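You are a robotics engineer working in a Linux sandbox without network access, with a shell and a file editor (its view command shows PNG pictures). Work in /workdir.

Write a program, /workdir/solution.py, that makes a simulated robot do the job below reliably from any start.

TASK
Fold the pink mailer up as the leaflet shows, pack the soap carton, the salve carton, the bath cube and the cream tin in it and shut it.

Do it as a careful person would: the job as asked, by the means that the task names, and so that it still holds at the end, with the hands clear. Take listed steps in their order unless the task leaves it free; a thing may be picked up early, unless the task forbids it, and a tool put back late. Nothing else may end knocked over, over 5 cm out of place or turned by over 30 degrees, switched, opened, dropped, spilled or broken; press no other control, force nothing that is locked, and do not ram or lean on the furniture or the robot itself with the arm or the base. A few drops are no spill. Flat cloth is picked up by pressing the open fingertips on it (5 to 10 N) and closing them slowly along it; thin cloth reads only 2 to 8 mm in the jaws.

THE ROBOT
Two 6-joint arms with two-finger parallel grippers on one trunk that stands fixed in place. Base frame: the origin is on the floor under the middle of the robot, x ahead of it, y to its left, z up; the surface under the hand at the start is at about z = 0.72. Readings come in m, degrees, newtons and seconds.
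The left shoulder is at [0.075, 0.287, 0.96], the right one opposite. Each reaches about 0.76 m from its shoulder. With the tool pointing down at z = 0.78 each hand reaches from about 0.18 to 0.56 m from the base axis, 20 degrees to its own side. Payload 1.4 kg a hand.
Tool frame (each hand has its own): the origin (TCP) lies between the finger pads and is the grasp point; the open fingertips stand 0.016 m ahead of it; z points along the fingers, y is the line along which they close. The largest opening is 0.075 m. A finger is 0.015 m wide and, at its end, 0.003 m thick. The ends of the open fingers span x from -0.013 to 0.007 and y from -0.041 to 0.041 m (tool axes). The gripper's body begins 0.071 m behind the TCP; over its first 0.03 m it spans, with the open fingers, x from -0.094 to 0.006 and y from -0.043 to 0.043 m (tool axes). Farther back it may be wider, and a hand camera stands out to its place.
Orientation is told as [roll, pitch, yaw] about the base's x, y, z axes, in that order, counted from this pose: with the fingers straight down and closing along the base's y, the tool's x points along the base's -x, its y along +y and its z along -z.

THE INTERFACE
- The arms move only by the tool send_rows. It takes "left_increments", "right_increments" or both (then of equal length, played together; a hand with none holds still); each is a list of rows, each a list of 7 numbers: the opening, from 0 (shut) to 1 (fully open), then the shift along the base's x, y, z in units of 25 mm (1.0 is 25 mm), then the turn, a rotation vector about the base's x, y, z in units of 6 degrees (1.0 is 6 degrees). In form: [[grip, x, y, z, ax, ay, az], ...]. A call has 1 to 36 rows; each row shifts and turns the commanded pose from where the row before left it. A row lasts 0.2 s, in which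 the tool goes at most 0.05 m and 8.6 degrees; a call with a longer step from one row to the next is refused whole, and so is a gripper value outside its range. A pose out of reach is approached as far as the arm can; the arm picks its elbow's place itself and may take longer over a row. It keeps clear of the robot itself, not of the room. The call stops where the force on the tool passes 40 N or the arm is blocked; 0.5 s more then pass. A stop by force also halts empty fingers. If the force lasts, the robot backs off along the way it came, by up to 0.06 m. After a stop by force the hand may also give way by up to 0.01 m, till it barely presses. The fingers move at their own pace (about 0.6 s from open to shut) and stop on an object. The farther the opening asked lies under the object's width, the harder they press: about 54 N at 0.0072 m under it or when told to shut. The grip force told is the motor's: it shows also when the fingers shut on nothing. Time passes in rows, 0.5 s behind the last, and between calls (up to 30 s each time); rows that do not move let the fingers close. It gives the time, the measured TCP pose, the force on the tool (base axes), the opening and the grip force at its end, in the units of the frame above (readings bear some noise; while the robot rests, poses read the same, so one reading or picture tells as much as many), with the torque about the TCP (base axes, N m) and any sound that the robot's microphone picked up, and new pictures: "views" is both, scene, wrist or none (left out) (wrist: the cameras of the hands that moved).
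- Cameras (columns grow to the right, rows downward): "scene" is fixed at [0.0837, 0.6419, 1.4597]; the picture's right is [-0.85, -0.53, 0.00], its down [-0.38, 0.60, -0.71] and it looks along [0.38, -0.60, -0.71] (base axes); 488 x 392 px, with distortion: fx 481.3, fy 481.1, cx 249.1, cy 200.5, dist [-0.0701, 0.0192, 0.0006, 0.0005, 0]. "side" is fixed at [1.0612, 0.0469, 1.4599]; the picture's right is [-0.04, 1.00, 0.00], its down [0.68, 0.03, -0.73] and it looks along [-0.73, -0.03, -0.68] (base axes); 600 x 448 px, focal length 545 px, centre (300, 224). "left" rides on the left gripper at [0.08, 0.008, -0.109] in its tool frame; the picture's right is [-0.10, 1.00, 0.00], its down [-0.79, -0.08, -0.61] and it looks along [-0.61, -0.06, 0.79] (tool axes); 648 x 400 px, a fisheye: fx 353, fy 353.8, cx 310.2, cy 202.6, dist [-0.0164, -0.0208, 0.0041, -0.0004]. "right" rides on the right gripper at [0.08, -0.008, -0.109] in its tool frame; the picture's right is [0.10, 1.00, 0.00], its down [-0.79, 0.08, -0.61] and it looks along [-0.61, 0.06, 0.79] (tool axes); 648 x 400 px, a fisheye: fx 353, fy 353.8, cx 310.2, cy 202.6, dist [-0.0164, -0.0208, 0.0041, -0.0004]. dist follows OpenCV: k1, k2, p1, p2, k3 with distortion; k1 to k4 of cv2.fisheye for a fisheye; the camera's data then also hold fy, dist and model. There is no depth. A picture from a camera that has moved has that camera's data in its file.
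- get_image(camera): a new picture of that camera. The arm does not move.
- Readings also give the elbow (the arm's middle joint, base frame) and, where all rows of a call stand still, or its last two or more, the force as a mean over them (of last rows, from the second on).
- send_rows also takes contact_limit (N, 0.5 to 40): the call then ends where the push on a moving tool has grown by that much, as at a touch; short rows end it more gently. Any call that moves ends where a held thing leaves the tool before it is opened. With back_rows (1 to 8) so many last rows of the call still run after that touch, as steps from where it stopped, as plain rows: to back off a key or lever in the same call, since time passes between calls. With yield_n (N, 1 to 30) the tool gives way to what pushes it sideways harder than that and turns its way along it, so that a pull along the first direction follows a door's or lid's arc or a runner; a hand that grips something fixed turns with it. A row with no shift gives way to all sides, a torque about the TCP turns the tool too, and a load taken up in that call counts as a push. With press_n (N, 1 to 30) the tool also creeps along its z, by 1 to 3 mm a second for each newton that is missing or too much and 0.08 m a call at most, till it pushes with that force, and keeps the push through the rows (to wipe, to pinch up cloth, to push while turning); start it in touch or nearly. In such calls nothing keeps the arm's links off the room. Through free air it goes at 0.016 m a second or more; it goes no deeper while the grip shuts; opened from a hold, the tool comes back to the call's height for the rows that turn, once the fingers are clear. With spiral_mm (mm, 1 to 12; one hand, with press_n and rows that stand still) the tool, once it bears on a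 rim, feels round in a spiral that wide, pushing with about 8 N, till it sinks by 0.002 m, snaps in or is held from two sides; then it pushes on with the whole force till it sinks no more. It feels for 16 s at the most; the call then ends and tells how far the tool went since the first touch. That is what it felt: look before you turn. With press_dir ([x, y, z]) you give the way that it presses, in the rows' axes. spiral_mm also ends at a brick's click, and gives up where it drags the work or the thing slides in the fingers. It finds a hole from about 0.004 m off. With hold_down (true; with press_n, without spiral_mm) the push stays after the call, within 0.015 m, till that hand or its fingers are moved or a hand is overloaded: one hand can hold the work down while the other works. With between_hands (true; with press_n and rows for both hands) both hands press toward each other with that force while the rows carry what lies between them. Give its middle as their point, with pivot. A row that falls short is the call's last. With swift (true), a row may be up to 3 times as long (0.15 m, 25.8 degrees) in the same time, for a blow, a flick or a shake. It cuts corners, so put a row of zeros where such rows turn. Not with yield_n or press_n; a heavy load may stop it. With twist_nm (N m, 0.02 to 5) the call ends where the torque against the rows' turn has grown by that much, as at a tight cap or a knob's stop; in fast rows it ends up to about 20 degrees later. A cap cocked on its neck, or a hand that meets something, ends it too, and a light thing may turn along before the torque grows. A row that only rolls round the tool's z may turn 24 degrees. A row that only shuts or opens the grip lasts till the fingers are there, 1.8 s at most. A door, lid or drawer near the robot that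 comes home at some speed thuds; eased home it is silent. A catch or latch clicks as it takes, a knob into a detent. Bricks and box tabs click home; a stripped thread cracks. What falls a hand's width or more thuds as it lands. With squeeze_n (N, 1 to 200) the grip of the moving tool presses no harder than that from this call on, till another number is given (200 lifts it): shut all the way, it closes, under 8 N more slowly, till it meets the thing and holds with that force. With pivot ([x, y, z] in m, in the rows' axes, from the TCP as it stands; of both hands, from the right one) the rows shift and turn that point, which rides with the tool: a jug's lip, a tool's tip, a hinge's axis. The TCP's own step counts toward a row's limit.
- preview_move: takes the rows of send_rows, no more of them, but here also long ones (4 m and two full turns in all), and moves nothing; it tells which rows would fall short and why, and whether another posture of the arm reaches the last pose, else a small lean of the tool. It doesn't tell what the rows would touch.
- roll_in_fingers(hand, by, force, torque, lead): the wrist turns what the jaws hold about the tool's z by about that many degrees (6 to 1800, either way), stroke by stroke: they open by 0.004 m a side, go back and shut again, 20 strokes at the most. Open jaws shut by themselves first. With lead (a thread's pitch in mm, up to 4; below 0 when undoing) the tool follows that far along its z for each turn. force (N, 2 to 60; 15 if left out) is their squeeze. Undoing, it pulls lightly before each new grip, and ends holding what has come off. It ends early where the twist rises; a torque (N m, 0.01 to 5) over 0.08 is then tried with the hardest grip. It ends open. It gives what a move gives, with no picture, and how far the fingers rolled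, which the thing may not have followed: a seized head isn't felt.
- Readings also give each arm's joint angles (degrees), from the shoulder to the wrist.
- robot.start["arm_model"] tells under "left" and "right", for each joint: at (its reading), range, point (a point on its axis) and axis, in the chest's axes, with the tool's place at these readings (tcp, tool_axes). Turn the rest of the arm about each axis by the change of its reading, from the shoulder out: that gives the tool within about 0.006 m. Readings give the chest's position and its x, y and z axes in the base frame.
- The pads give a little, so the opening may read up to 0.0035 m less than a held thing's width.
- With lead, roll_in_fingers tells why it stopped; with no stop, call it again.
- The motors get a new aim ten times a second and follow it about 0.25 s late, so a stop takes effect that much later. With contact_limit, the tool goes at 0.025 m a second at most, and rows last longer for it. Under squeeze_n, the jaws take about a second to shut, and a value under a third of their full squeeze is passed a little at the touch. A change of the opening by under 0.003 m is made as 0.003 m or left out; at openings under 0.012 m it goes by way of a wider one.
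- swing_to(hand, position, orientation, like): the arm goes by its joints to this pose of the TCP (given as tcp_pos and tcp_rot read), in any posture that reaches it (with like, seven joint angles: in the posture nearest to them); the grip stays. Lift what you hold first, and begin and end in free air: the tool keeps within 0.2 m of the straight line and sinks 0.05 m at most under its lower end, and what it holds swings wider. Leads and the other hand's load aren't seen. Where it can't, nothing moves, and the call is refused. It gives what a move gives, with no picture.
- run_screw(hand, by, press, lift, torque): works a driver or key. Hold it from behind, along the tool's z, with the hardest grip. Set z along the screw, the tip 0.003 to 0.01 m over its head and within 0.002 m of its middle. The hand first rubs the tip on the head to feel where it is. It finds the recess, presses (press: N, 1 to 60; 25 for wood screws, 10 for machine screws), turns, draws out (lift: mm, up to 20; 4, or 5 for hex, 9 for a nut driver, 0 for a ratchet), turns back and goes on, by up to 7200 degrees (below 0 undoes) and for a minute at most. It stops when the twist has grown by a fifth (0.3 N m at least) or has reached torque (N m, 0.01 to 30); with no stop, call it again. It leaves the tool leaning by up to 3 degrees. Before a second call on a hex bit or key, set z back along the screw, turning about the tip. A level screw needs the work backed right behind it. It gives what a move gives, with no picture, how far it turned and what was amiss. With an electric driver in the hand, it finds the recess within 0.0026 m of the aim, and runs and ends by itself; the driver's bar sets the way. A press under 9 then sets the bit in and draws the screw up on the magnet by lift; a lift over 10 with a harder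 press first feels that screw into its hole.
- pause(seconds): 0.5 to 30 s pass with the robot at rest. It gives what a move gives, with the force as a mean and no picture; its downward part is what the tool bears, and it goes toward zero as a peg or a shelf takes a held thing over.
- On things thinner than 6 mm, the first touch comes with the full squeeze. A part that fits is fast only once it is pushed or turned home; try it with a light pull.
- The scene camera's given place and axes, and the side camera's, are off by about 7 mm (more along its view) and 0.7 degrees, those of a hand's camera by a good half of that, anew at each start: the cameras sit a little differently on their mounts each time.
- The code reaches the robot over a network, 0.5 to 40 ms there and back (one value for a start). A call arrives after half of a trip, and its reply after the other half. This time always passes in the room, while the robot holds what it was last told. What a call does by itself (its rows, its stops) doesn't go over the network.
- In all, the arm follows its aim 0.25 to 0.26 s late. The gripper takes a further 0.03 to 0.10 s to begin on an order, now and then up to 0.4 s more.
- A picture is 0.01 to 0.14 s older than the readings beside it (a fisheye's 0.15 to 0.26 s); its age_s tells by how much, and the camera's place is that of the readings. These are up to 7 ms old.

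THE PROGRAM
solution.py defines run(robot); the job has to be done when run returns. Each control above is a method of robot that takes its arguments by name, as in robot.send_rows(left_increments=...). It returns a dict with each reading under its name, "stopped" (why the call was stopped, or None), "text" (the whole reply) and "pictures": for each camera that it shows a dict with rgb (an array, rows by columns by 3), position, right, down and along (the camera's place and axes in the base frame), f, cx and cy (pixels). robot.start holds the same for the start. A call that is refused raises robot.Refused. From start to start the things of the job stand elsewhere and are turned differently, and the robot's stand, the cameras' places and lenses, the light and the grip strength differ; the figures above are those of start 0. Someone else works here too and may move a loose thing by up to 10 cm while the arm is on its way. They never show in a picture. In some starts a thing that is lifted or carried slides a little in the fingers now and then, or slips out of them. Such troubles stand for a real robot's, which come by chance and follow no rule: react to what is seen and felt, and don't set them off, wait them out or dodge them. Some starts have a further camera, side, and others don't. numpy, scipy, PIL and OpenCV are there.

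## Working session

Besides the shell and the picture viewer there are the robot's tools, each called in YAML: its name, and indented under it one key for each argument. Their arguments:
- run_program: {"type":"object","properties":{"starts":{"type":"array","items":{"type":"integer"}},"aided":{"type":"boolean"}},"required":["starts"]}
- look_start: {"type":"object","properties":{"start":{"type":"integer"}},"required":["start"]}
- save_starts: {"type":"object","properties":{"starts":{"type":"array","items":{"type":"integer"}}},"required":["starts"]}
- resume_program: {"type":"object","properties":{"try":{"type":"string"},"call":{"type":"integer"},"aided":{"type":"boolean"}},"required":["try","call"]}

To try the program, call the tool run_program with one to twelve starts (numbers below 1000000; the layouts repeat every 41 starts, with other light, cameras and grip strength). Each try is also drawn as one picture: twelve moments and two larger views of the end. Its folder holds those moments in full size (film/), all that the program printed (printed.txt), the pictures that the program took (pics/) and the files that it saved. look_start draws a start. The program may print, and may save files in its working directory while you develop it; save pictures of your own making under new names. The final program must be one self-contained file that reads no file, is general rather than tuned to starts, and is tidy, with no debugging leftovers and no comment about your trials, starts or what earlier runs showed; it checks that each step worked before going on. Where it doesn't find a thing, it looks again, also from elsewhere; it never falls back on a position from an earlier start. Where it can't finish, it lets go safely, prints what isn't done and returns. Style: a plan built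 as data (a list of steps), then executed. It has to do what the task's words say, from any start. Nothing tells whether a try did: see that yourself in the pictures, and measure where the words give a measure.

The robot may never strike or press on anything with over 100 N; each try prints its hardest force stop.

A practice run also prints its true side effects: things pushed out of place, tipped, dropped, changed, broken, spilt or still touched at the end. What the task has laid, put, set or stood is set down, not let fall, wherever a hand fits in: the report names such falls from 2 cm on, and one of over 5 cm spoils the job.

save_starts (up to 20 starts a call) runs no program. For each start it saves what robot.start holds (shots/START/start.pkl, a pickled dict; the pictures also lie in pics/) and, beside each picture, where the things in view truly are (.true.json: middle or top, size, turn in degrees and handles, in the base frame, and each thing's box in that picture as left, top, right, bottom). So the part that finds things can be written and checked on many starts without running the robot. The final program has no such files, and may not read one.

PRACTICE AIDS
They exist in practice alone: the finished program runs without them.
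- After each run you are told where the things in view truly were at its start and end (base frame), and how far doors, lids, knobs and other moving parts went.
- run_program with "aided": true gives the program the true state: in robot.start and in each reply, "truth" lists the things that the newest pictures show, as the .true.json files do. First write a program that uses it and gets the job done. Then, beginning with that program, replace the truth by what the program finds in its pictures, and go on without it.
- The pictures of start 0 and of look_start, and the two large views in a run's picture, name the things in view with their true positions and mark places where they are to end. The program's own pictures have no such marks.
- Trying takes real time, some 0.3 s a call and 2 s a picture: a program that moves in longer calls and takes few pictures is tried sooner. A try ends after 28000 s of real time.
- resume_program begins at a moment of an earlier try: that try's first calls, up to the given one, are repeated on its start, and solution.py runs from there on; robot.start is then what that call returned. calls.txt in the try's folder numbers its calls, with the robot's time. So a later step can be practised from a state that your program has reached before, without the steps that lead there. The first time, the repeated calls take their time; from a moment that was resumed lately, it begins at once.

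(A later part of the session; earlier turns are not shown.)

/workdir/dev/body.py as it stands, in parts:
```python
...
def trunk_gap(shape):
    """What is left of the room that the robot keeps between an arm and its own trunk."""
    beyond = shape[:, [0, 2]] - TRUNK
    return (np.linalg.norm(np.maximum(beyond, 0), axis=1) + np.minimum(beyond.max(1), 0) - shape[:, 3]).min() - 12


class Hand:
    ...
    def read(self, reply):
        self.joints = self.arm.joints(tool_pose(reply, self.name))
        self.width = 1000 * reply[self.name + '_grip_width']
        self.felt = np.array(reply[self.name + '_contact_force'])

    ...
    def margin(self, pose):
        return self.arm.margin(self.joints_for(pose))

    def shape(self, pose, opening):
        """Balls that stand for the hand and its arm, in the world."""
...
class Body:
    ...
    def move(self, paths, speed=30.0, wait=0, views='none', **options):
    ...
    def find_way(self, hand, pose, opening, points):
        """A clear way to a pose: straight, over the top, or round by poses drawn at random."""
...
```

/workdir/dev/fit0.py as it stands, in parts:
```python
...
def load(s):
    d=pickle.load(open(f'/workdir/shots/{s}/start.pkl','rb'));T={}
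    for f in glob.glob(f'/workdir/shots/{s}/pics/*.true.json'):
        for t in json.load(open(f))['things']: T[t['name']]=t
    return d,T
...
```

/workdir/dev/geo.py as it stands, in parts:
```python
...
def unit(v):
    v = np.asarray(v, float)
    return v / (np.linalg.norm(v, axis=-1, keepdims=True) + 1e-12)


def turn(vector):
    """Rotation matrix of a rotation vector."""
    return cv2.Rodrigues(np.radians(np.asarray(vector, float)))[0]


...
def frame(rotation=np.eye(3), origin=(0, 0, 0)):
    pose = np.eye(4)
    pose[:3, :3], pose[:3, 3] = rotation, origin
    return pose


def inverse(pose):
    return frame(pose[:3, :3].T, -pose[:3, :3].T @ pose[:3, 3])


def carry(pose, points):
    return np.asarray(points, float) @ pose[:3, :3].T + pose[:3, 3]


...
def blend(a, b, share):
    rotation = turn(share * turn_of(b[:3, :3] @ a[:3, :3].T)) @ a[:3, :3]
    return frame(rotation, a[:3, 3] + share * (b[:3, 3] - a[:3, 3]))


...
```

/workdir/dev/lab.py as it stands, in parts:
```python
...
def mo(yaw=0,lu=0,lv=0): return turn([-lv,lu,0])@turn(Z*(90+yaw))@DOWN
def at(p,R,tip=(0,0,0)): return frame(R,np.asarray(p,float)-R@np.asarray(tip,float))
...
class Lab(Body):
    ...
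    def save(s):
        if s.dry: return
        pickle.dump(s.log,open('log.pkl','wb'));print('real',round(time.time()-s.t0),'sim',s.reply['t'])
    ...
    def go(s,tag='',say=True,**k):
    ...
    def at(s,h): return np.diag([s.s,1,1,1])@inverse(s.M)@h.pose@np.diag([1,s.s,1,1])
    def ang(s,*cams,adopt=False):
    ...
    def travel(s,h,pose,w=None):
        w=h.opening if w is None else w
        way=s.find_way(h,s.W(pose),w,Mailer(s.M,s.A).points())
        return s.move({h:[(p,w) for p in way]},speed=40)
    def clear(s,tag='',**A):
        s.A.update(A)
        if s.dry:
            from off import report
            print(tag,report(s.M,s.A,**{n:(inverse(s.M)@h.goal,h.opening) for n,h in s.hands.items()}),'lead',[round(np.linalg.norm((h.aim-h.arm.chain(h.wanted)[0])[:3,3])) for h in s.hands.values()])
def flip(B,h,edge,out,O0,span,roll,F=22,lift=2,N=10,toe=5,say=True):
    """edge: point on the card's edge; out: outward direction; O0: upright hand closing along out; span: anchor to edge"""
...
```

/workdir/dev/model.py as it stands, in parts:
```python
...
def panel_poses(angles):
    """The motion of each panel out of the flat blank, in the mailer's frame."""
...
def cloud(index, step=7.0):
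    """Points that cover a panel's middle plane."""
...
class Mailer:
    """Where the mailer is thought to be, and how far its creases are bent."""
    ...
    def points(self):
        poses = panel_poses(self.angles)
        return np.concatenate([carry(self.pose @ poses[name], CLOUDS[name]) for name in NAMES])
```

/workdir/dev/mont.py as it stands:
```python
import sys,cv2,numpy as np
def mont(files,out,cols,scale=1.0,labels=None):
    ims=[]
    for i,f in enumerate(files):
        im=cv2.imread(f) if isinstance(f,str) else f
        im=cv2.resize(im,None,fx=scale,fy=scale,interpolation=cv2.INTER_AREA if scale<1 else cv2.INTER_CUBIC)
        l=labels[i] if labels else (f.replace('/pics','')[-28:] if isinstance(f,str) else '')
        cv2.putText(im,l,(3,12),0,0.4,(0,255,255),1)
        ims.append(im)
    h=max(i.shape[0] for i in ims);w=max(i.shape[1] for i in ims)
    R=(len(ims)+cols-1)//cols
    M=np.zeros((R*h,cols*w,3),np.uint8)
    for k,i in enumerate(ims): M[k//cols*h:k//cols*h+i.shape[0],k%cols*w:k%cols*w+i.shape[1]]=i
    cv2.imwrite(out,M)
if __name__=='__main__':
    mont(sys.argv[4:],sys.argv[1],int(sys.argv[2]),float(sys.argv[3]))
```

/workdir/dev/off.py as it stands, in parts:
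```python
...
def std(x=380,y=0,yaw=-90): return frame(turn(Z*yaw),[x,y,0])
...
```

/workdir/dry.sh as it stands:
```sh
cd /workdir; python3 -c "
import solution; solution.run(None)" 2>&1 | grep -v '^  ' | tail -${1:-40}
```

View /workdir/runs/050_start37/film.png

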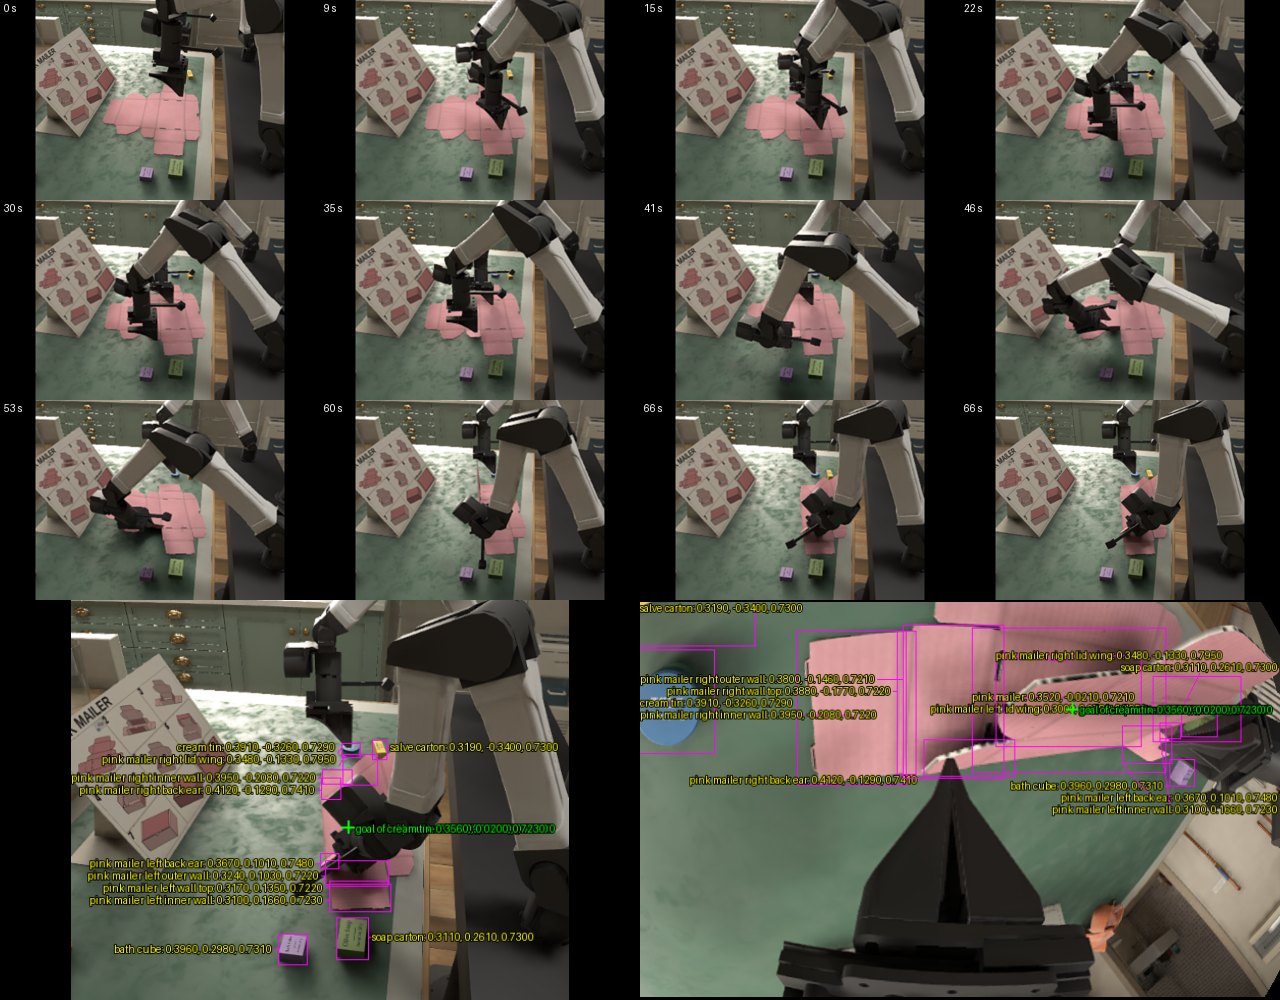

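```bash
cd /workdir; cat > solution.py <<'E'
import sys; sys.path.insert(0,'/workdir/dev')
from lab import *
def run(robot):
    B=Lab(robot,resume=('050_start37',39));B.s=-1
    B.M=B.M@frame(origin=[1.3,-7.5,0]);B.A['back']=138
    def P(phi,d=0,lv=8,u=-30,r=44): return at(carry(panel_poses({'back':phi})['back'],[u,54+r,-d]),mo(-90,-10,lv))
    B.travel(B.oth,P(138,25),0);B.clear()
    B.go('on',oth=[P(138,1),(P(140),None,[0,0,-4])],speed=6,wait=1);B.clear()
    T=B.at(B.own)
    B.go('let',own=[(None,20),(None,None,[0,0,0]),T@frame(origin=-Z*50)],speed=10);B.clear();B.ang('left')
    for phi,F in ((146,10),(150,20),(155,30)):
        B.go(f'press {F}',oth=[(P(phi),None,[0,0,-F])],speed=6,wait=2);B.ang('left');B.clear(phi,**({'back':phi} if B.dry else {}))
    B.go('up',oth=[(P(145),None,[0,0,-4]),(P(125,0,20),None,[0,-1,-1]),(P(110,0,35),None,[0,0,0])],speed=6,wait=1);B.ang('left');B.clear(phi,**({'back':110} if B.dry else {}))
    B.go('off',oth=[at([-130,60,60],mo(-90,-25,20)),at([-190,70,70],mo(-60,-30,0))],speed=10,wait=3);B.ang('left','side');B.clear()
    B.save()
E
./dry.sh
```

```text
Traceback (most recent call last):
body.Trouble: the right hand cannot reach [390. -43.  39.]
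 l m22 z33 bar61 back earL:-1 wingL:6 | r m31 z72 bar61  | hands 51 lead [39, 4]
 l m22 z33 bar61 back earL:-1 wingL:6 | r m38 z53 bar61 back:-1 lid:6 | hands 54 lead [39, 7]
 l m14 z71 bar57  | r m38 z53 bar61 back:-1 lid:6 | hands 101 lead [3, 7]
146 l m14 z71 bar57  | r m39 z49 bar61 back:-1 lid:8 | hands 100 lead [3, 22]
150 l m14 z71 bar57  | r m40 z47 bar61 back:-1 lid:8 | hands 99 lead [3, 47]
155 l m14 z71 bar57  | r m41 z43 bar61 back:-1 lid:9 | hands 98 lead [3, 81]
TROUBLE the right hand cannot reach [390. -43.  39.]
```

```bash
cd /workdir; python3 - <<'E'
s=open('solution.py').read()
i=s.index("    B.go('up'")
s=s[:i]+"""    B.go('up',oth=[(P(145),None,[0,0,-4]),(P(130),None,[0,0,0]),at([-40,70,45],mo(-90,-15,0))],speed=8,wait=1);B.ang('left');B.clear(phi,**({'back':105} if B.dry else {}))
    B.go('off',oth=[at([-70,130,45],mo(-90,-25,-10)),at([-200,110,70],mo(-60,-30,-10))],speed=12,wait=3);B.ang('left','side');B.clear()
    B.save()
"""
open('solution.py','w').write(s)
E
./dry.sh 3
```

```text
155 l m14 z71 bar57  | r m41 z43 bar61 back:-1 lid:9 | hands 98 lead [3, 81]
155 l m14 z71 bar57  | r m44 z67 bar61 lid:-1 tuck:7 | hands 120 lead [3, 5]
 l m14 z71 bar57  | r m43 z87 bar61  | hands 294 lead [3, 4]
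```

resume_program:
  try: "050_start37"
  call: 39
  aided: true

```text
start 37: the program ran to its end; ended at 88 s after 15 calls; force stops 0; side effects: none; picture: runs/051_start37/film.png
truly, at the start (base frame, m): pink mailer middle [0.366, -0.018, 0.721], turned -85.0 degrees; soap carton middle [0.311, 0.261, 0.73], turned -88.0 degrees; pink mailer inside top [0.37, -0.017, 0.723], turned -85.0 degrees; salve carton middle [0.319, -0.34, 0.73], turned -75.0 degrees; bath cube middle [0.396, 0.298, 0.731], turned -88.0 degrees; cream tin middle [0.391, -0.326, 0.729], turned -92.0 degrees; pink mailer left outer wall middle [0.354, 0.109, 0.721], turned to -0.0 degrees (shut 90.0, open 0.0); pink mailer left wall top middle [0.351, 0.141, 0.721], turned to 0.0 degrees (shut 90.0, open 0.0); pink mailer left front ear middle [0.274, 0.092, 0.721], turned to -0.0 degrees (shut 90.0, open 0.0); pink mailer right inner wall middle [0.384, -0.209, 0.721], turned to 0.0 degrees (shut 90.0, open 0.0); pink mailer right wall top middle [0.381, -0.177, 0.721], turned to 0.0 degrees (shut 90.0, open 0.0); pink mailer left inner wall middle [0.348, 0.173, 0.721], turned to 0.0 degrees (shut 90.0, open 0.0); pink mailer right front ear middle [0.296, -0.144, 0.721], turned to -0.0 degrees (shut 90.0, open 0.0); pink mailer right outer wall middle [0.378, -0.145, 0.721], turned to -0.0 degrees (shut 90.0, open 0.0); pink mailer left back ear middle [0.436, 0.108, 0.721], turned to 0.0 degrees (shut 90.0, open 0.0); pink mailer front wall middle [0.284, -0.026, 0.721], turned to 0.0 degrees (shut 90.0, open 0.0)
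truly, at the end (base frame, m): pink mailer middle [0.295, -0.037, 0.721], turned -74.0 degrees; soap carton middle [0.311, 0.261, 0.73], turned -88.0 degrees; pink mailer inside top [0.299, -0.035, 0.723], turned -74.0 degrees; salve carton middle [0.319, -0.34, 0.73], turned -75.0 degrees; bath cube middle [0.396, 0.298, 0.731], turned -88.0 degrees; cream tin middle [0.391, -0.326, 0.729], turned -92.0 degrees; pink mailer left lid wing middle [0.33, 0.086, 0.832], turned to 0.0 degrees (shut 90.0, open 0.0); pink mailer left back ear middle [0.319, 0.094, 0.749], turned to -4.0 degrees (shut 90.0, open 0.0); pink mailer left wall top middle [0.251, 0.117, 0.722], turned to 0.1 degrees (shut 90.0, open 0.0); pink mailer left inner wall middle [0.242, 0.148, 0.722], turned to -0.0 degrees (shut 90.0, open 0.0); pink mailer left outer wall middle [0.26, 0.086, 0.721], turned to -0.0 degrees (shut 90.0, open 0.0); pink mailer right lid wing middle [0.389, -0.122, 0.832], turned to 0.0 degrees (shut 90.0, open 0.0); pink mailer right back ear middle [0.383, -0.135, 0.749], turned to -0.4 degrees (shut 90.0, open 0.0); pink mailer lid middle [0.36, -0.018, 0.831], turned to 0.9 degrees (shut 90.0, open 0.0); pink mailer back wall middle [0.35, -0.021, 0.75], turned to 82.4 degrees (shut 90.0, open 0.0); pink mailer right inner wall middle [0.347, -0.221, 0.722], turned to 0.0 degrees (shut 90.0, open 0.0)
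truly, parts that move: pink mailer left outer wall turns from 90 (shut) to 0 (open) degrees: -0 at the start, -0 to 0.7 on the way, -0 at the end; pink mailer left wall top turns from 90 (shut) to 0 (open) degrees: 0 at the start, 0 to 0.1 on the way, 0.1 at the end; pink mailer left front ear turns from 90 (shut) to 0 (open) degrees: -0 at the start, -0 to -0 on the way, 0 at the end; pink mailer right inner wall turns from 90 (shut) to 0 (open) degrees: 0 at the start, 0 to 0 on the way, 0 at the end; pink mailer right wall top turns from 90 (shut) to 0 (open) degrees: 0 at the start, 0 to 0.1 on the way, 0.1 at the end; pink mailer left inner wall turns from 90 (shut) to 0 (open) degrees: 0 at the start, 0 to 0 on the way, -0 at the end; pink mailer right front ear turns from 90 (shut) to 0 (open) degrees: -0 at the start, -0 to -0 on the way, 0 at the end; pink mailer right outer wall turns from 90 (shut) to 0 (open) degrees: -0 at the start, -0 to 0.4 on the way, 0 at the end
41 on r [-29.4  25.1  29.9] off [ 0.6  3.9 -0.8] w 0.0
42 let l [154.2  28.1  68.8] off [-1.1  0.4  1.6] w 20.2
    43 at [0. 0.] 0 z0.721 t0 {'back earL': -10.7, 'back earR': -6.3}
44 press 10 r [-29.2  27.9  25.4] off [ 0.8  9.6 -1.7] w 0.0
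    45 at [0. 0.] 0 z0.721 t0 {'back': 140.1, 'back earR': -8.3}
46 press 20 r [-28.4  32.8  19.2] off [ 1.6 16.2 -5.3] w 0.0
    47 at [0. 0.] 0 z0.721 t0 {'back': 141.7, 'back earL': -14.2, 'back earR': -11.4}
48 press 30 r [-27.8  47.3   4.9] off [  2.2  32.6 -16.3] w 0.0
    49 at [0. 0.] 0 z0.721 t0 {'back': 133.9, 'back earL': -6.3, 'back earR': -2.7}
50 up r [-39.4  69.1  44.5] off [ 0.6 -0.9 -0.5] w 0.0
    51 at [  2.8 -59.1] 3 z0.721 t0 {'back earL': -4.0, 'back': 82.4, 'back earR': -0.4}
52 off r [-200.5  108.9   67.4] off [-0.5 -1.1 -2.6] w 0.0
    54 at [  2.8 -59.1] 3 z0.721 t0 {}
real 53 sim 88.3
```

```bash
cd /workdir; ls runs/051_start37; grep -l "mo(90,12,-22)" runs/*/*.py | tail -3; f=$(grep -l "mo(90,12,-22)" runs/*/*.py | tail -1); cat $f; cat $(dirname $f)/printed.txt | head -30; grep -h "flip(B" runs/0[34]*/*.py | sort | uniq -c
```

```text
calls.txt
film
film.png
log.pkl
pics
printed.txt
solution.py
runs/033_start37/solution.py
runs/034_start37/solution.py
import sys; sys.path.insert(0,'/workdir/dev')
from lab import *
def run(robot):
    B=Lab(robot,resume=('032_start37',50));L,R=B.left,B.right
    O=mo(90,12,-22);w=36;tip=(0,w/2,0)
    HO=mo(0,-20,0);u=76;e=-112
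    B.go(right=[(at([u+20,-125,60],O,tip),w)],say=False)
    B.go(left=[(at([-70,10,100],HO),0)],say=False)
    B.go('hold',left=[at([-25,10,20],HO),at([-25,10,3],HO),(None,None,[0,0,-22])],speed=15)
    f=lambda:print(B.n,carry(B.at(R),tip).round(1),R.felt,end=' ')
    B.go(right=[at([u,e-12,20],O,tip),at([u,e-8,7],O,tip),(at([u,e+3,7],O,tip),None,[0,2,0])],say=False,speed=8);f();print()
    def arc(a,r=58): return [u,-54-r*math.cos(math.radians(a)),1.5+r*math.sin(math.radians(a))]
    def F(a,n=5): return [0,n*math.sin(math.radians(a)),n*math.cos(math.radians(a))]
    for a,r,force in ((25,54,[0,4,3]),(45,52,[0,4.5,3]),(65,48,F(65)),(90,46,F(90)),(110,46,F(110)),(130,46,F(130))):
        B.go(right=[(at(arc(a,r),O,tip),None,force)],say=False,speed=5);f();B.ang('right')
    B.go(left=[(None,None,[0,0,0]),at([-35,25,15],HO),at([-120,25,110],HO)],say=False)
    for a,r in ((145,46),(160,46),(172,46)):
        B.go(right=[(at(arc(a,r),O,tip),None,F(a+10,6))],say=False,speed=5);f();B.ang('right')
    B.go(right=[(None,None,[0,0,-12])],say=False,speed=5);f();B.ang('right')
    B.go(right=[(at(arc(150,48),O,tip),None,[0,0,0]),at(arc(110,50),O,tip),at(arc(70,64),O,tip)],say=False,speed=6);B.ang('right')
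    robot.pause(seconds=20);B.n+=1;B.keep(B.reply);B.ang('right')
    B.save()
53 hold l [-28.8   6.1  -2.1] off [-3.8 -3.9 -5.1] F [-0.8 -0.5 24. ] w 0.0
54 [  77.6 -108.6    6.1] [-3.6 -1.1  1.9] 
55 [  76.4 -100.7   25.7] [-3.   2.6 -4.4]     56 at [ 0.1 -1. ] 0 z0.721 t0 {'front': 31.3, 'Router': 4.3, 'Lback ear': 1.1, 'Lfront ear': 1.0, 'Rwall top': 1.0, 'Rinner': 11.3}
57 [ 77.8 -87.4  39.9] [-4.4  0.1 -3.9]     58 at [0.9 1.1] 1 z0.721 t0 {'front': 48.5, 'Router': 4.3, 'Lback ear': 1.1, 'Lfront ear': 1.0, 'Rinner': 11.3}
59 [ 77.5 -73.3  45.7] [-7.5 -1.5 -0.4]     60 at [0.9 1.1] 1 z0.721 t0 {'Rfront ear': -2.6, 'front': 64.0, 'Router': 4.1, 'Lfront ear': 1.0, 'Lback ear': 1.1, 'Rinner': 11.3}
61 [ 76.8 -50.7  48.4] [-6.4 -1.4  1.6]     62 at [0.9 1.1] 1 z0.721 t0 {'Rfront ear': -1.1, 'front': 90.9, 'Router': 2.7, 'Lfront ear': 1.0, 'Lback ear': 1.1, 'Rinner': 11.3}
63 [ 76.9 -34.   45.4] [-5.3 -0.8  2. ]     64 at [0.9 1.1] 1 z0.721 t0 {'Rfront ear': -2.5, 'front': 112.6, 'Router': 2.6, 'Lfront ear': 1.0, 'Lback ear': 1.1, 'Rinner': 11.3}
65 [ 77.  -20.6  36.4] [-4.4 -1.8  3.8]     66 at [0.9 1.1] 1 z0.721 t0 {'front': 133.3, 'Rfront ear': -3.5, 'Router': 2.6, 'Lback ear': 1.1, 'Rinner': 11.3}
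68 [ 76.3 -14.4  32.6] [-5.6 -2.2 10.6]     69 at [0.5 4.1] 1 z0.721 t0 {'Rfront ear': -5.8, 'Router': 2.6, 'front': 139.5, 'Lfront ear': -4.9, 'Rinner': 11.3}
70 [ 76.7 -12.9  29.3] [-6.  -2.4 17.8]     71 at [0.5 4.1] 1 z0.721 t0 {'Rfront ear': -13.1, 'Router': 2.6, 'front': 143.8, 'Lfront ear': -13.0, 'Rinner': 11.3}
72 [ 76.5 -11.7  27.1] [-6.9 -2.2 21.5]     73 at [0.5 4.1] 1 z0.721 t0 {'Rfront ear': -21.0, 'Router': 2.6, 'front': 147.0, 'Lfront ear': -21.0, 'Rinner': 11.3}
74 [ 77.4 -11.2  24.8] [-6.4 -1.3 27.1]     75 at [0.5 4.1] 1 z0.721 t0 {'Rfront ear': -28.4, 'Router': 2.6, 'front': 149.9, 'Lfront ear': -28.4, 'Rinner': 11.3}
    77 at [1.5 4.2] 2 z0.722 t0 {'Rfront ear': -12.3, 'front': 85.6, 'Router': 2.7, 'Lfront ear': -12.3, 'Lback ear': 1.1, 'Rinner': 11.3}
    79 at [1.5 4.2] 2 z0.722 t0 {'Rfront ear': -12.3, 'front': 85.6, 'Router': 2.7, 'Lfront ear': -12.3, 'Lback ear': 1.1, 'Rinner': 11.3}
real 92 sim 98.1
      2     flip(B,B.own,[110,202,0],turn(Z*58)@X,mo(58),60,18);B.ang('left')
      1     flip(B,B.own,[135,191,0],out,turn(out*9)@mo(45),68,16,F=24,lift=2.5,N=9);B.ang('left')
      1     flip(B,B.own,[135,191,0],out,turn(out*9)@mo(45),68,20,F=24,lift=2.5,N=9);B.ang('left')
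      1     flip(B,B.own,[145,76,0],X,mo(0),60,22)
      1     flip(B,R,(136,170,0),X,mo(0,0,-31),58,27,F=14,lift=2.5,N=7);B.ang('right')
      1     flip(B,R,(136,174,0),X,mo(0,0,-38),58,32,F=24,lift=3,N=10);B.ang('right')
```

```bash
cd /workdir/dev; cat >> off.py <<'E'
_dense={n:cloud(i,4.0) for i,n in enumerate(NAMES)}
def tree(ang,skip=()):
    P=panel_poses(ang);return cKDTree(np.concatenate([carry(P[n],_dense[n]) for n in NAMES if n not in skip]))
def score(h,M,T,w,t,tip=(0,0,0),other=None,free=14):
    """least slack (mm) of a hand pose T (mailer frame); near the touching tip less room is asked"""
    m=h.margin(M@T)
    if m<4: return m-30,'reach'
    s=h.shape(M@T,w);b=carry(inverse(M),s[:,:3]);d=np.linalg.norm(b-carry(T,tip),axis=1);k=d>free
    scale=np.clip(d[k]/80,.25,1)
    o={'card':((t.query(b[k])[0]-1.5-s[k,3])/scale).min(),'table':((s[k,2]-s[k,3])/scale).min(),'trunk':trunk_gap(s)+8,'joint':m+4}
    if other is not None: o['arm']=gap(s,other)
    n=min(o,key=o.get);return o[n],n
def search(h,M,keys,yaws=range(-120,121,15),lus=range(-50,61,10),lvs=range(-60,31,10),top=6,other=None,extra=None):
    """keys: (point, opening, tip, angles, skip)"""
    ts=[tree(k[3],k[4] if len(k)>4 else ()) for k in keys];res=[];floor=-5
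    for y in yaws:
        best=(floor,None)
        for lu in lus:
            for lv in lvs:
                O=mo(y,lu,lv);v=(99,'',0)
                for i,(k,t) in enumerate(zip(keys,ts)):
                    v=min(v,(*score(h,M,at(k[0],O,k[2]),k[1],t,k[2],other),i))
                    if v[0]<=best[0]: break
                if v[0]>best[0]: best=(v[0],f'mo({y},{lu},{lv}) {v[0]:.0f} {v[1]}@{v[2]}')
        if best[1]: res.append(best)
    print('; '.join(r[1] for r in sorted(res,reverse=True)[:top]))
def on(ang,name,p): return carry(panel_poses(ang)[name],p)
E
cat > /tmp/t.py <<'E'
from off import *
import time;t0=time.time()
for M in (std(385,0,-90),std(385,0,-105),std(385,0,-75)):
  for wall,sg in (('back',1),('front',-1)):
    keys=[]
    for om in (155,120,60,0):
        A={'back':80,'front':84,wall+' earR':om};n=wall+' earR'
        keys.append((on(A,n,[95+42,sg*(54+16),-4]),0,(0,0,0),A,(n,) if om<100 else ()))
    print(wall,end=' ');search(R,M,keys,top=4)
print(time.time()-t0)
E
python3 - < /tmp/t.py
```

```text
back mo(0,20,-50) 10 card@1; mo(-15,20,-40) 4 card@3; mo(15,10,-50) 3 card@1; mo(-90,40,0) 2 card@1
front mo(-90,40,0) 7 card@0; mo(90,50,0) 4 card@0; mo(105,50,10) 4 card@0; mo(120,0,10) 3 card@0
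back mo(0,20,-50) 10 card@1; mo(-15,20,-40) 4 card@3; mo(15,10,-50) 3 card@1; mo(30,30,-40) 1 card@0
front mo(90,50,0) 4 card@0; mo(105,50,10) 4 card@0; mo(120,0,10) 3 card@0; mo(-60,30,0) 3 card@0
back mo(0,20,-50) 10 card@1; mo(-15,20,-40) 4 card@3; mo(15,10,-50) 3 card@1; mo(-90,40,0) 2 card@1
front mo(-90,40,0) 7 card@0; mo(-105,30,0) 5 card@0; mo(90,50,0) 4 card@0; mo(-60,30,0) 3 card@0
27.74241876602173
```

```bash
cd /workdir; cat >> dev/lab.py <<'E'
MIR=lambda P:np.diag([-1,1,1,1])@P@np.diag([1,-1,1,1])
def drag3(B,x,y,yaw,P=at([135,-25,3],mo(60,10,-5)),F=7,say=True):
    goal=frame(turn(Z*yaw),[x,y,0]);pts={B.right:P,B.left:MIR(P)};paths={};up=frame(origin=Z*30)
    for h,p in pts.items():
        way=B.find_way(h,up@B.M@p,0,Mailer(B.M,B.A).points());B.move({h:[(q,0) for q in way]},speed=40)
    for h,p in pts.items():
        Q=[blend(B.M,goal,s)@p for s in np.linspace(0,1,7)];f=np.r_[0,0,-F,0,0,0]
        g=lambda a,b:f+np.r_[unit((b-a)[:3,3])*.29*(F+.9)*min(1,np.linalg.norm((b-a)[:3,3])),0,0,0]
        paths[h]=[Q[0],(None,None,f),(None,None,g(Q[0],Q[1]))]+[(b,None,g(a,b)) for a,b in zip(Q,Q[1:])]+[(None,None,f),(None,None,f*0),up@Q[-1]]
    B.move(paths,speed=9);B.M=goal
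    if say: B.ang('side',adopt=True)
def hold(B,p,O,F=14):
    B.travel(B.oth,at(np.add(p,[0,0,25]),O),0);B.go(oth=[at(p,O),(None,None,[0,0,-F])],speed=8,say=False)
def unhold(B,d=(0,0,30)): B.go(oth=[(None,None,[0,0,0]),frame(origin=d)@B.at(B.oth)],say=False)
def on(ang,name,p): return carry(panel_poses(ang)[name],p)
def dry(B,tag='',**A):
    B.clear(tag,**({(k if B.s>0 else k[:-1]+{'R':'L','L':'R'}.get(k[-1],k[-1])).replace('_',' '):v for k,v in A.items()} if B.dry else {}))
E
cat > solution.py <<'E'
import sys; sys.path.insert(0,'/workdir/dev')
from lab import *
def run(robot):
    B=Lab(robot,resume=('051_start37',54));B.s=1
    B.M=frame(turn(Z*-74),[295,-37,0])
    drag3(B,385,0,-90);dry(B)
    B.travel(B.oth,at([-200,-20,70],mo(-60,-20,0)),0)
    flip(B,B.own,[70,-112,0],-Y,mo(90),64,26);dry(B,front=14)
    hold(B,[-50,0,3],mo(-90,-25,0));dry(B)
    O=mo(90,12,-22);w=36;tip=(0,w/2,0);u=76;e=-112
    B.travel(B.own,at([u,e-12,20],O,tip),w)
    B.go(own=[at([u,e-8,7],O,tip),(at([u,e+3,7],O,tip),None,[0,1,0])],say=False,speed=8);dry(B)
    arc=lambda a,r:at([u,-54-r*math.cos(math.radians(a)),1.5+r*math.sin(math.radians(a))],O,tip)
    F=lambda a,n=2:[0,n*math.sin(math.radians(a)),n*math.cos(math.radians(a))]
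    B.go('130',own=[(arc(a,r),None,F(a)) for a,r in ((25,54),(45,52),(65,48),(90,46),(110,46),(130,46))],speed=6);B.ang('right');dry(B,front=130)
    B.go(oth=[(None,None,[0,0,0]),at([-60,20,15],mo(-90,-25,0)),at([-170,10,70],mo(-90,-25,0))],say=False);dry(B)
    B.go('150',own=[(arc(142,46),None,[0,3,-8]),(arc(150,46),None,[0,5,-20])],speed=5,wait=2);B.ang('right');dry(B,front=150)
    B.go(own=[(arc(140,48),None,[0,0,0]),arc(110,50),arc(90,52),arc(70,64)],say=False,speed=6);B.ang('right','side',adopt=True);dry(B,front=85)
    B.save()
E
./dry.sh
```

```text
Traceback (most recent call last):
body.Trouble: the left hand cannot reach [239.  90.  31.]
```

```bash
cd /workdir; python3 - <<'E'
s=open('dev/lab.py').read()
s=s.replace("def drag3(B,x,y,yaw,P=at([135,-25,3],mo(60,10,-5)),F=7,say=True):\n    goal=frame(turn(Z*yaw),[x,y,0]);pts={B.right:P,B.left:MIR(P)};paths={};up=frame(origin=Z*30)\n",
"""def slack(B,h,T,w,t):
    m=h.margin(T)
    if m<4: return m-30
    s=h.shape(T,w);d=np.linalg.norm(s[:,:3]-T[:3,3],axis=1);k=d>14;scale=np.clip(d[k]/80,.25,1)
    return min(((t.query(s[k,:3])[0]-1.5-s[k,3])/scale).min(),((s[k,2]-s[k,3])/scale).min(),trunk_gap(s)-15,m)
def drag3(B,x,y,yaw,F=7,say=True):
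    goal=frame(turn(Z*yaw),[x,y,0]);paths={};up=frame(origin=Z*30);pts={}
    Ms=[blend(B.M,goal,s) for s in (0,.5,1)];ts=[cKDTree(Mailer(M,B.A).points()) for M in Ms]
    for h in (B.right,B.left):
        opts=[at([140,v,3],mo(a,lu,lv)) for v in (0,-25,25) for a in (0,30,60,90) for lu in (0,15) for lv in (0,-15,-30)]
        opts=[P if h is B.right else MIR(P) for P in opts]
        pts[h]=max(opts,key=lambda P:min(20,*(slack(B,h,M@P,0,t) for M,t in zip(Ms,ts))))
""")
open('dev/lab.py','w').write(s)
E
./dry.sh
```

```text
Traceback (most recent call last):
body.Trouble: the arms would meet
 l m52 z52 bar61 lid:-0 tuck:11 wingL:-1 | r m42 z51 bar61  | hands 109 lead [7, 7]
 l m54 z90 bar61  | r m50 z73 bar61  | hands 70 lead [5, 4]
```

```bash
cd /workdir; python3 - <<'E'
s=open('solution.py').read()
s=s.replace("    hold(B,[-50,0,3],mo(-90,-25,0));dry(B)\n","").replace("    B.go(own=[at([u,e-8","    hold(B,[-65,-10,3],mo(-90,-30,0));dry(B)\n    B.go(own=[at([u,e-8").replace("at([-60,20,15],mo(-90,-25,0)),at([-170,10,70],mo(-90,-25,0))","at([-75,10,12],mo(-90,-30,0)),at([-170,0,60],mo(-90,-30,0))")
open('solution.py','w').write(s)
E
./dry.sh; cd dev; cat > /tmp/t.py <<'E'
from off import *
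B=Lab(None,resume=('051_start37',54));print(B.A);M=frame(turn(Z*-74),[295,-37,0]);t=cKDTree(Mailer(M,B.A).points())
for v in (0,-25,25):
  print(v,[round(slack(B,B.left,M@MIR(at([140,v,3],mo(a,lu,lv))),0,t)) for a in (0,30,60,90) for lu in (0,15) for lv in (0,-15,-30)])
E
python3 - < /tmp/t.py
```

```text
 l m52 z52 bar61 lid:-0 tuck:11 wingL:-1 | r m42 z51 bar61  | hands 109 lead [7, 7]
 l m54 z90 bar61  | r m50 z73 bar61  | hands 70 lead [5, 4]
 l m59 z21 bar61 bottom:-0 back:7 lid:6 tuck:-4 back earL:5 wingL:5 | r m33 z38 bar29  | hands 29 lead [66, 6]
 l m59 z21 bar61 bottom:-0 back:7 lid:6 tuck:-4 back earL:5 wingL:5 | r m35 z25 bar42 front:0 front earR:10 | hands 18 lead [66, 5]
 l m59 z21 bar61 bottom:-0 front:-1 back:7 lid:6 tuck:-4 front earL:-0 back earL:5 wingL:5 | r m50 z55 bar61 front:-1 front earR:11 | hands 15 lead [66, 7]
 l m43 z78 bar61  | r m50 z55 bar61 front:-1 front earR:11 | hands 125 lead [4, 7]
 l m43 z78 bar61  | r m51 z43 bar61 front:-1 front earR:11 | hands 127 lead [4, 64]
 l m43 z78 bar61  | r m42 z80 bar61  | hands 123 lead [4, 3]
{'outerR': 0.0, 'outerL': -0.0, 'topR': 0.1, 'topL': 0.1, 'innerR': 0.0, 'innerL': -0.0, 'front earL': 0.0, 'back earR': -0.4, 'front earR': 0.0, 'back earL': -4.0, 'wingL': 0.0, 'back': 82.4, 'front': 0.0, 'wingR': 0.0, 'lid': 0.9, 'tuck': -0.0}
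0 [-31, -61, -85, -39, -69, -91, -34, -58, -83, -35, -65, -87, -14, -34, -63, -11, -40, -65, 0, -12, -28, 0, -16, -30]
-25 [-36, -63, -97, -43, -69, -103, -36, -59, -90, -54, -76, -106, -23, -50, -73, -34, -64, -89, -16, -36, -50, -22, -40, -54]
25 [-28, -37, -61, -15, -45, -67, -26, -34, -59, -17, -41, -63, -33, -10, -39, -19, -16, -41, -17, 0, -4, -16, 1, -8]
```

```bash
cd /workdir; sed -i 's/for a in (0,30,60,90) for lu in (0,15) for lv in (0,-15,-30)/for a in (-90,-60,0,30,60,90) for lu in (0,15) for lv in (0,-15,-30)/' dev/lab.py; sed -i 's/mo(-90,-30,0)/mo(-90,-30,-15)/g' solution.py; ./dry.sh
```

```text
 l m43 z51 bar61 wingL:2 | r m42 z51 bar61  | hands 114 lead [7, 7]
 l m54 z90 bar61  | r m50 z73 bar61  | hands 70 lead [6, 4]
 l m43 z18 bar61 bottom:-1 | r m33 z38 bar29  | hands 26 lead [88, 6]
 l m43 z18 bar61 bottom:-1 | r m35 z25 bar42 front:0 front earR:10 | hands 20 lead [88, 5]
 l m43 z18 bar61 bottom:-1 front:-1 front earL:-1 | r m50 z55 bar61 front:-1 front earR:11 | hands 16 lead [88, 7]
 l m38 z75 bar61  | r m50 z55 bar61 front:-1 front earR:11 | hands 120 lead [3, 7]
 l m38 z75 bar61  | r m51 z43 bar61 front:-1 front earR:11 | hands 123 lead [3, 64]
 l m38 z75 bar61  | r m42 z80 bar61  | hands 116 lead [3, 3]
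```

```bash
cd /workdir; python3 - <<'E'
s=open('solution.py').read()
s=s.replace("hold(B,[-65,-10,3],mo(-90,-30,-15))","hold(B,[-70,14,3],mo(-90,-32,-15),11)").replace("(110,46),(130,46))","(110,46),(122,46))").replace("front=130","front=124").replace("at([-75,10,12],mo(-90,-30,-15)),at([-170,0,60]","at([-85,18,12],mo(-90,-30,-15)),at([-175,15,40]")
s=s.replace("B.go('150',own=[","B.go('150',own=[(arc(132,46),None,[0,1,-3]),")
open('solution.py','w').write(s)
E
./dry.sh | sed -n 3,6p
```

```text
 l m47 z18 bar61 bottom:-1 lid:4 back earL:11 wingL:2 | r m33 z38 bar29  | hands 39 lead [73, 6]
 l m47 z18 bar61 bottom:-1 lid:4 back earL:11 wingL:2 | r m35 z25 bar42 front:0 front earR:10 | hands 30 lead [73, 5]
 l m47 z18 bar61 bottom:-1 front:-1 lid:4 front earL:-0 back earL:11 wingL:2 | r m49 z59 bar61 front:-1 front earR:12 | hands 29 lead [73, 8]
 l m40 z55 bar61  | r m49 z59 bar61 front:-1 front earR:12 | hands 121 lead [3, 8]
```

resume_program:
  try: "051_start37"
  call: 54
  aided: true

```text
start 37: the program ran to its end; ended at 170 s after 26 calls; force stops 0; side effects: none; picture: runs/052_start37/film.png
truly, at the start (base frame, m): pink mailer middle [0.366, -0.018, 0.721], turned -85.0 degrees; soap carton middle [0.311, 0.261, 0.73], turned -88.0 degrees; pink mailer inside top [0.37, -0.017, 0.723], turned -85.0 degrees; salve carton middle [0.319, -0.34, 0.73], turned -75.0 degrees; bath cube middle [0.396, 0.298, 0.731], turned -88.0 degrees; cream tin middle [0.391, -0.326, 0.729], turned -92.0 degrees; pink mailer left outer wall middle [0.354, 0.109, 0.721], turned to -0.0 degrees (shut 90.0, open 0.0); pink mailer left wall top middle [0.351, 0.141, 0.721], turned to 0.0 degrees (shut 90.0, open 0.0); pink mailer left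 front ear middle [0.274, 0.092, 0.721], turned to -0.0 degrees (shut 90.0, open 0.0); pink mailer right inner wall middle [0.384, -0.209, 0.721], turned to 0.0 degrees (shut 90.0, open 0.0); pink mailer right wall top middle [0.381, -0.177, 0.721], turned to 0.0 degrees (shut 90.0, open 0.0); pink mailer left inner wall middle [0.348, 0.173, 0.721], turned to 0.0 degrees (shut 90.0, open 0.0); pink mailer right front ear middle [0.296, -0.144, 0.721], turned to -0.0 degrees (shut 90.0, open 0.0); pink mailer right outer wall middle [0.378, -0.145, 0.721], turned to -0.0 degrees (shut 90.0, open 0.0); pink mailer left back ear middle [0.436, 0.108, 0.721], turned to 0.0 degrees (shut 90.0, open 0.0); pink mailer front wall middle [0.284, -0.026, 0.721], turned to 0.0 degrees (shut 90.0, open 0.0)
truly, at the end (base frame, m): pink mailer middle [0.379, -0.013, 0.721], turned -85.0 degrees; soap carton middle [0.311, 0.261, 0.73], turned -88.0 degrees; pink mailer inside top [0.383, -0.012, 0.723], turned -85.0 degrees; salve carton middle [0.319, -0.34, 0.73], turned -75.0 degrees; bath cube middle [0.396, 0.298, 0.731], turned -88.0 degrees; cream tin middle [0.391, -0.326, 0.729], turned -92.0 degrees; pink mailer left inner wall middle [0.361, 0.178, 0.722], turned to -0.0 degrees (shut 90.0, open 0.0); pink mailer left wall top middle [0.364, 0.146, 0.722], turned to 0.3 degrees (shut 90.0, open 0.0); pink mailer left outer wall middle [0.367, 0.114, 0.722], turned to 0.1 degrees (shut 90.0, open 0.0); pink mailer left back ear middle [0.43, 0.111, 0.748], turned to -4.0 degrees (shut 90.0, open 0.0); pink mailer right front ear middle [0.31, -0.138, 0.727], turned to 0.3 degrees (shut 90.0, open 0.0); pink mailer front wall middle [0.297, -0.02, 0.727], turned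 to 12.0 degrees (shut 90.0, open 0.0); pink mailer left lid wing middle [0.448, 0.102, 0.829], turned to 0.0 degrees (shut 90.0, open 0.0); pink mailer right outer wall middle [0.391, -0.14, 0.722], turned to 0.2 degrees (shut 90.0, open 0.0); pink mailer left front ear middle [0.287, 0.098, 0.727], turned to 0.6 degrees (shut 90.0, open 0.0); pink mailer right wall top middle [0.394, -0.172, 0.722], turned to 0.1 degrees (shut 90.0, open 0.0)
truly, parts that move: pink mailer left outer wall turns from 90 (shut) to 0 (open) degrees: -0 at the start, -0 to 0.7 on the way, 0.1 at the end; pink mailer left wall top turns from 90 (shut) to 0 (open) degrees: 0 at the start, 0 to 0.3 on the way, 0.3 at the end; pink mailer left front ear turns from 90 (shut) to 0 (open) degrees: -0 at the start, -0 to 0.6 on the way, 0.6 at the end; pink mailer right inner wall turns from 90 (shut) to 0 (open) degrees: 0 at the start, 0 to 0 on the way, 0 at the end; pink mailer right wall top turns from 90 (shut) to 0 (open) degrees: 0 at the start, 0 to 0.1 on the way, 0.1 at the end; pink mailer left inner wall turns from 90 (shut) to 0 (open) degrees: 0 at the start, 0 to 0 on the way, -0 at the end; pink mailer right front ear turns from 90 (shut) to 0 (open) degrees: -0 at the start, -0 to 0.3 on the way, 0.3 at the end; pink mailer right outer wall turns from 90 (shut) to 0 (open) degrees: -0 at the start, -0 to 0.2 on the way, 0.2 at the end
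    59 at [12. -9.] 4 z0.721 t0 {}
62 set [ 70.4 -46.1   3.2] [  70.  -120.8    0.6] w 74.7 0.2 63 shut [ 70.6 -52.3   2.8] [  70.4 -116.7    0.8] w 64.4 2.8 64 load [ 73.2 -55.4  -0.9] [  73.  -119.4   -2.1] w 64.0 0.6 65 grip [ 73.8 -56.4  -0.8] [  73.7 -119.7   -2. ] w 63.3 12.0 66 top [ 70.3 -52.9   3.1] [  70.  -106.1   29.2] w 59.2 6.8     67 at [-0.1 -1. ] 0 z0.721 t0 {'front': 30.7}
73 130 r [76.3 -6.8 48.3] off [-0.4  6.1  1.1] w 36.0
    74 at [1.1 1.9] 2 z0.721 t0 {'back': 76.4}
76 150 r [ 91.3 -18.7   9.4] off [ 14.6 -21.3 -21.8] w 35.9
    77 at [1.2 2.9] 1 z0.721 t0 {'front': 12.0}
    80 at [1.2 2.9] 1 z0.721 t0 {}
real 99 sim 169.6
```

```bash
cd /workdir; python3 - <<'E'
import pickle,sys
sys.path.insert(0,'dev')
from lab import *
L=pickle.load(open('runs/052_start37/log.pkl','rb'))
for i in (55,56,57,58,69,70,71,72,73):
    r=L[i];print(i,*[f"{n[0]} {(inverse(r['M'])@h.pose)[:3,3]} off {(h.pose-h.goal)[:3,3]} F {h.force[:3]}" for n,h in r['hands'].items()])
s=open('solution.py').read()
i=s.index("    B.M=frame");j=s.index("    O=mo(90,12")
s=s[:i]+s[j:]
s=s.replace("('051_start37',54)","('052_start37',71)").replace("    B.travel(B.own,at([u,e-12,20],O,tip),w)\n","").replace("    hold(B,[-70,14,3],mo(-90,-32,-15),11);dry(B)\n","").replace("mo(90,12,-22)","mo(90,12,-28)").replace("None,[0,1,0])],say=False","None,[0,2.5,0])],say=True").replace("None,F(a)) for a,r in ((25,54),(45,52),(65,48),","None,f) for a,r,f in ((25,54,[0,3.5,1]),(45,52,[0,3.5,1]),(65,48,[0,3,1]))]+[(arc(a,r),None,F(a,3)) for a,r in (")
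open('solution.py','w').write(s)
E
./dry.sh 5
```

```text
55 l [-152.8   95.1   68.6] off [ 0.2 -0.6  1.4] F [0. 0. 0.] r [139.6  -3.5  31. ] off [-3.5 -0.6 -2. ] F [0. 0. 0.]
56 l [-219.9   41.6  105.6] off [-6.1 81.4 72.6] F [0. 0. 0.] r [139.8  -3.9  30.8] off [-3.8 -0.8 -2.2] F [0. 0. 0.]
57 l [-142.1   21.2   30.4] off [-4.2  1.  -2.6] F [0. 0. 0.] r [139.9  -3.9  30.7] off [-3.8 -0.9 -2.3] F [0. 0. 0.]
58 l [-137.1  157.5   33.9] off [-1.4 -1.8  0.9] F [0. 0. 0.] r [126.3  57.6  34.5] off [ 0.2 -2.5  1.5] F [0. 0. 0.]
69 l [-199.8  -22.    70.2] off [-1.9 -0.4  0.2] F [0. 0. 0.] r [  77.4 -110.1   24.6] off [-2.7 -0.9 -2.1] F [0. 0. 0.]
70 l [-70.3  12.   26.3] off [-2.   0.2 -1.7] F [0. 0. 0.] r [  77.6 -110.3   24.5] off [-2.9 -1.1 -2.2] F [0. 0. 0.]
71 l [-72.1  11.4   3.4] off [-2.7  1.9  0.4] F [  0.   0. -11.] r [  77.6 -110.4   24.4] off [-3.  -1.1 -2.3] F [0. 0. 0.]
72 l [-72.2  11.3   3.4] off [-2.9  2.   0.4] F [  0.   0. -11.] r [ 78.1 -93.7  12.9] off [-1.3 -1.5 -0.8] F [1.  0.1 0. ]
73 l [-71.8  11.7   3.3] off [-2.4  1.6  0.3] F [  0.   0. -11.] r [76.3 -6.8 48.3] off [6.1 0.8 1.1] F [ 1.7  0.1 -1.1]
 l m45 z18 bar61 bottom:-1 lid:4 back earL:11 wingL:2 | r m26 z24 bar21 front:5 front earR:12 | hands 35 lead [73, 14]
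 l m45 z18 bar61 bottom:-1 front:-1 lid:4 front earL:-0 back earL:11 wingL:2 | r m40 z57 bar61 front:-1 front earR:12 | hands 28 lead [73, 11]
 l m35 z55 bar61  | r m40 z57 bar61 front:-1 front earR:12 | hands 121 lead [3, 11]
 l m35 z55 bar61  | r m42 z41 bar61 front:-1 front earR:11 | hands 124 lead [3, 72]
 l m35 z55 bar61  | r m33 z78 bar61  | hands 125 lead [3, 3]
```

resume_program:
  try: "052_start37"
  call: 71
  aided: true

```text
start 37: the program ran to its end; ended at 170 s after 9 calls; force stops 0; side effects: none; picture: runs/053_start37/film.png
truly, at the start (base frame, m): pink mailer middle [0.366, -0.018, 0.721], turned -85.0 degrees; soap carton middle [0.311, 0.261, 0.73], turned -88.0 degrees; pink mailer inside top [0.37, -0.017, 0.723], turned -85.0 degrees; salve carton middle [0.319, -0.34, 0.73], turned -75.0 degrees; bath cube middle [0.396, 0.298, 0.731], turned -88.0 degrees; cream tin middle [0.391, -0.326, 0.729], turned -92.0 degrees; pink mailer left outer wall middle [0.354, 0.109, 0.721], turned to -0.0 degrees (shut 90.0, open 0.0); pink mailer left wall top middle [0.351, 0.141, 0.721], turned to 0.0 degrees (shut 90.0, open 0.0); pink mailer left front ear middle [0.274, 0.092, 0.721], turned to -0.0 degrees (shut 90.0, open 0.0); pink mailer right inner wall middle [0.384, -0.209, 0.721], turned to 0.0 degrees (shut 90.0, open 0.0); pink mailer right wall top middle [0.381, -0.177, 0.721], turned to 0.0 degrees (shut 90.0, open 0.0); pink mailer left inner wall middle [0.348, 0.173, 0.721], turned to 0.0 degrees (shut 90.0, open 0.0); pink mailer right front ear middle [0.296, -0.144, 0.721], turned to -0.0 degrees (shut 90.0, open 0.0); pink mailer right outer wall middle [0.378, -0.145, 0.721], turned to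 -0.0 degrees (shut 90.0, open 0.0); pink mailer left back ear middle [0.436, 0.108, 0.721], turned to 0.0 degrees (shut 90.0, open 0.0); pink mailer front wall middle [0.284, -0.026, 0.721], turned to 0.0 degrees (shut 90.0, open 0.0)
truly, at the end (base frame, m): pink mailer middle [0.383, -0.013, 0.721], turned -83.0 degrees; soap carton middle [0.311, 0.261, 0.73], turned -88.0 degrees; pink mailer inside top [0.387, -0.013, 0.723], turned -83.0 degrees; salve carton middle [0.319, -0.34, 0.73], turned -75.0 degrees; bath cube middle [0.396, 0.298, 0.731], turned -88.0 degrees; cream tin middle [0.391, -0.326, 0.729], turned -92.0 degrees; pink mailer left inner wall middle [0.358, 0.177, 0.722], turned to -0.0 degrees (shut 90.0, open 0.0); pink mailer left wall top middle [0.362, 0.145, 0.722], turned to 0.3 degrees (shut 90.0, open 0.0); pink mailer left outer wall middle [0.366, 0.113, 0.722], turned to 0.1 degrees (shut 90.0, open 0.0); pink mailer left back ear middle [0.429, 0.112, 0.748], turned to -4.0 degrees (shut 90.0, open 0.0); pink mailer right front ear middle [0.317, -0.141, 0.727], turned to 0.3 degrees (shut 90.0, open 0.0); pink mailer front wall middle [0.301, -0.024, 0.727], turned to 11.5 degrees (shut 90.0, open 0.0); pink mailer left lid wing middle [0.448, 0.104, 0.829], turned to 0.0 degrees (shut 90.0, open 0.0); pink mailer right outer wall middle [0.399, -0.14, 0.722], turned to 0.1 degrees (shut 90.0, open 0.0); pink mailer left front ear middle [0.287, 0.094, 0.727], turned to 0.6 degrees (shut 90.0, open 0.0); pink mailer right wall top middle [0.403, -0.172, 0.722], turned to 0.1 degrees (shut 90.0, open 0.0)
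truly, parts that move: pink mailer left outer wall turns from 90 (shut) to 0 (open) degrees: -0 at the start, -0 to 0.1 on the way, 0.1 at the end; pink mailer left wall top turns from 90 (shut) to 0 (open) degrees: 0 at the start, 0 to 0.3 on the way, 0.3 at the end; pink mailer left front ear turns from 90 (shut) to 0 (open) degrees: -0 at the start, -0 to 0.6 on the way, 0.6 at the end; pink mailer right inner wall turns from 90 (shut) to 0 (open) degrees: 0 at the start, 0 to 0 on the way, 0 at the end; pink mailer right wall top turns from 90 (shut) to 0 (open) degrees: 0 at the start, 0 to 0.1 on the way, 0.1 at the end; pink mailer left inner wall turns from 90 (shut) to 0 (open) degrees: 0 at the start, 0 to 0 on the way, -0 at the end; pink mailer right front ear turns from 90 (shut) to 0 (open) degrees: -0 at the start, -0 to 0.3 on the way, 0.3 at the end; pink mailer right outer wall turns from 90 (shut) to 0 (open) degrees: -0 at the start, -0 to 0.2 on the way, 0.1 at the end
72  r [ 77.  -91.4  15.6] off [0.1 1.7 0.2] w 36.1
73 130 r [77.2 -6.4 51.6] off [0.3 7.3 2.7] w 36.0
    74 at [1.4 5.9] 4 z0.721 t0 {'back': 76.2, 'front': 11.5}
76 150 r [ 91.1 -22.4  11.1] off [ 14.2 -24.1 -21.7] w 35.7
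    77 at [1.5 6.9] 3 z0.722 t0 {}
    80 at [1.5 6.9] 3 z0.721 t0 {}
real 20 sim 169.8
```

```bash
cd /workdir; ls runs/053_start37/pics runs/053_start37/film; python3 - <<'E'
import sys,pickle
sys.path.insert(0,'dev')
from mont import *
import glob
f=sorted(glob.glob('runs/053_start37/film/*'))
mont(f[:6],'/tmp/a.png',3,0.9)
E
```

```text
runs/053_start37/film:
00_88s.png
01_97s.png
02_108s.png
03_108s.png
04_117s.png
05_126s.png
06_138s.png
07_147s.png
08_155s.png
09_155s.png
10_163s.png
11_170s.png

runs/053_start37/pics:
101_right.json
101_right.png
105_right.json
105_right.png
107_right.json
107_right.png
108_side.json
108_side.png
```

View /workdir/runs/053_start37/pics/074_right.png

```text
The path /workdir/runs/053_start37/pics/074_right.png does not exist. Please provide a valid path.
```

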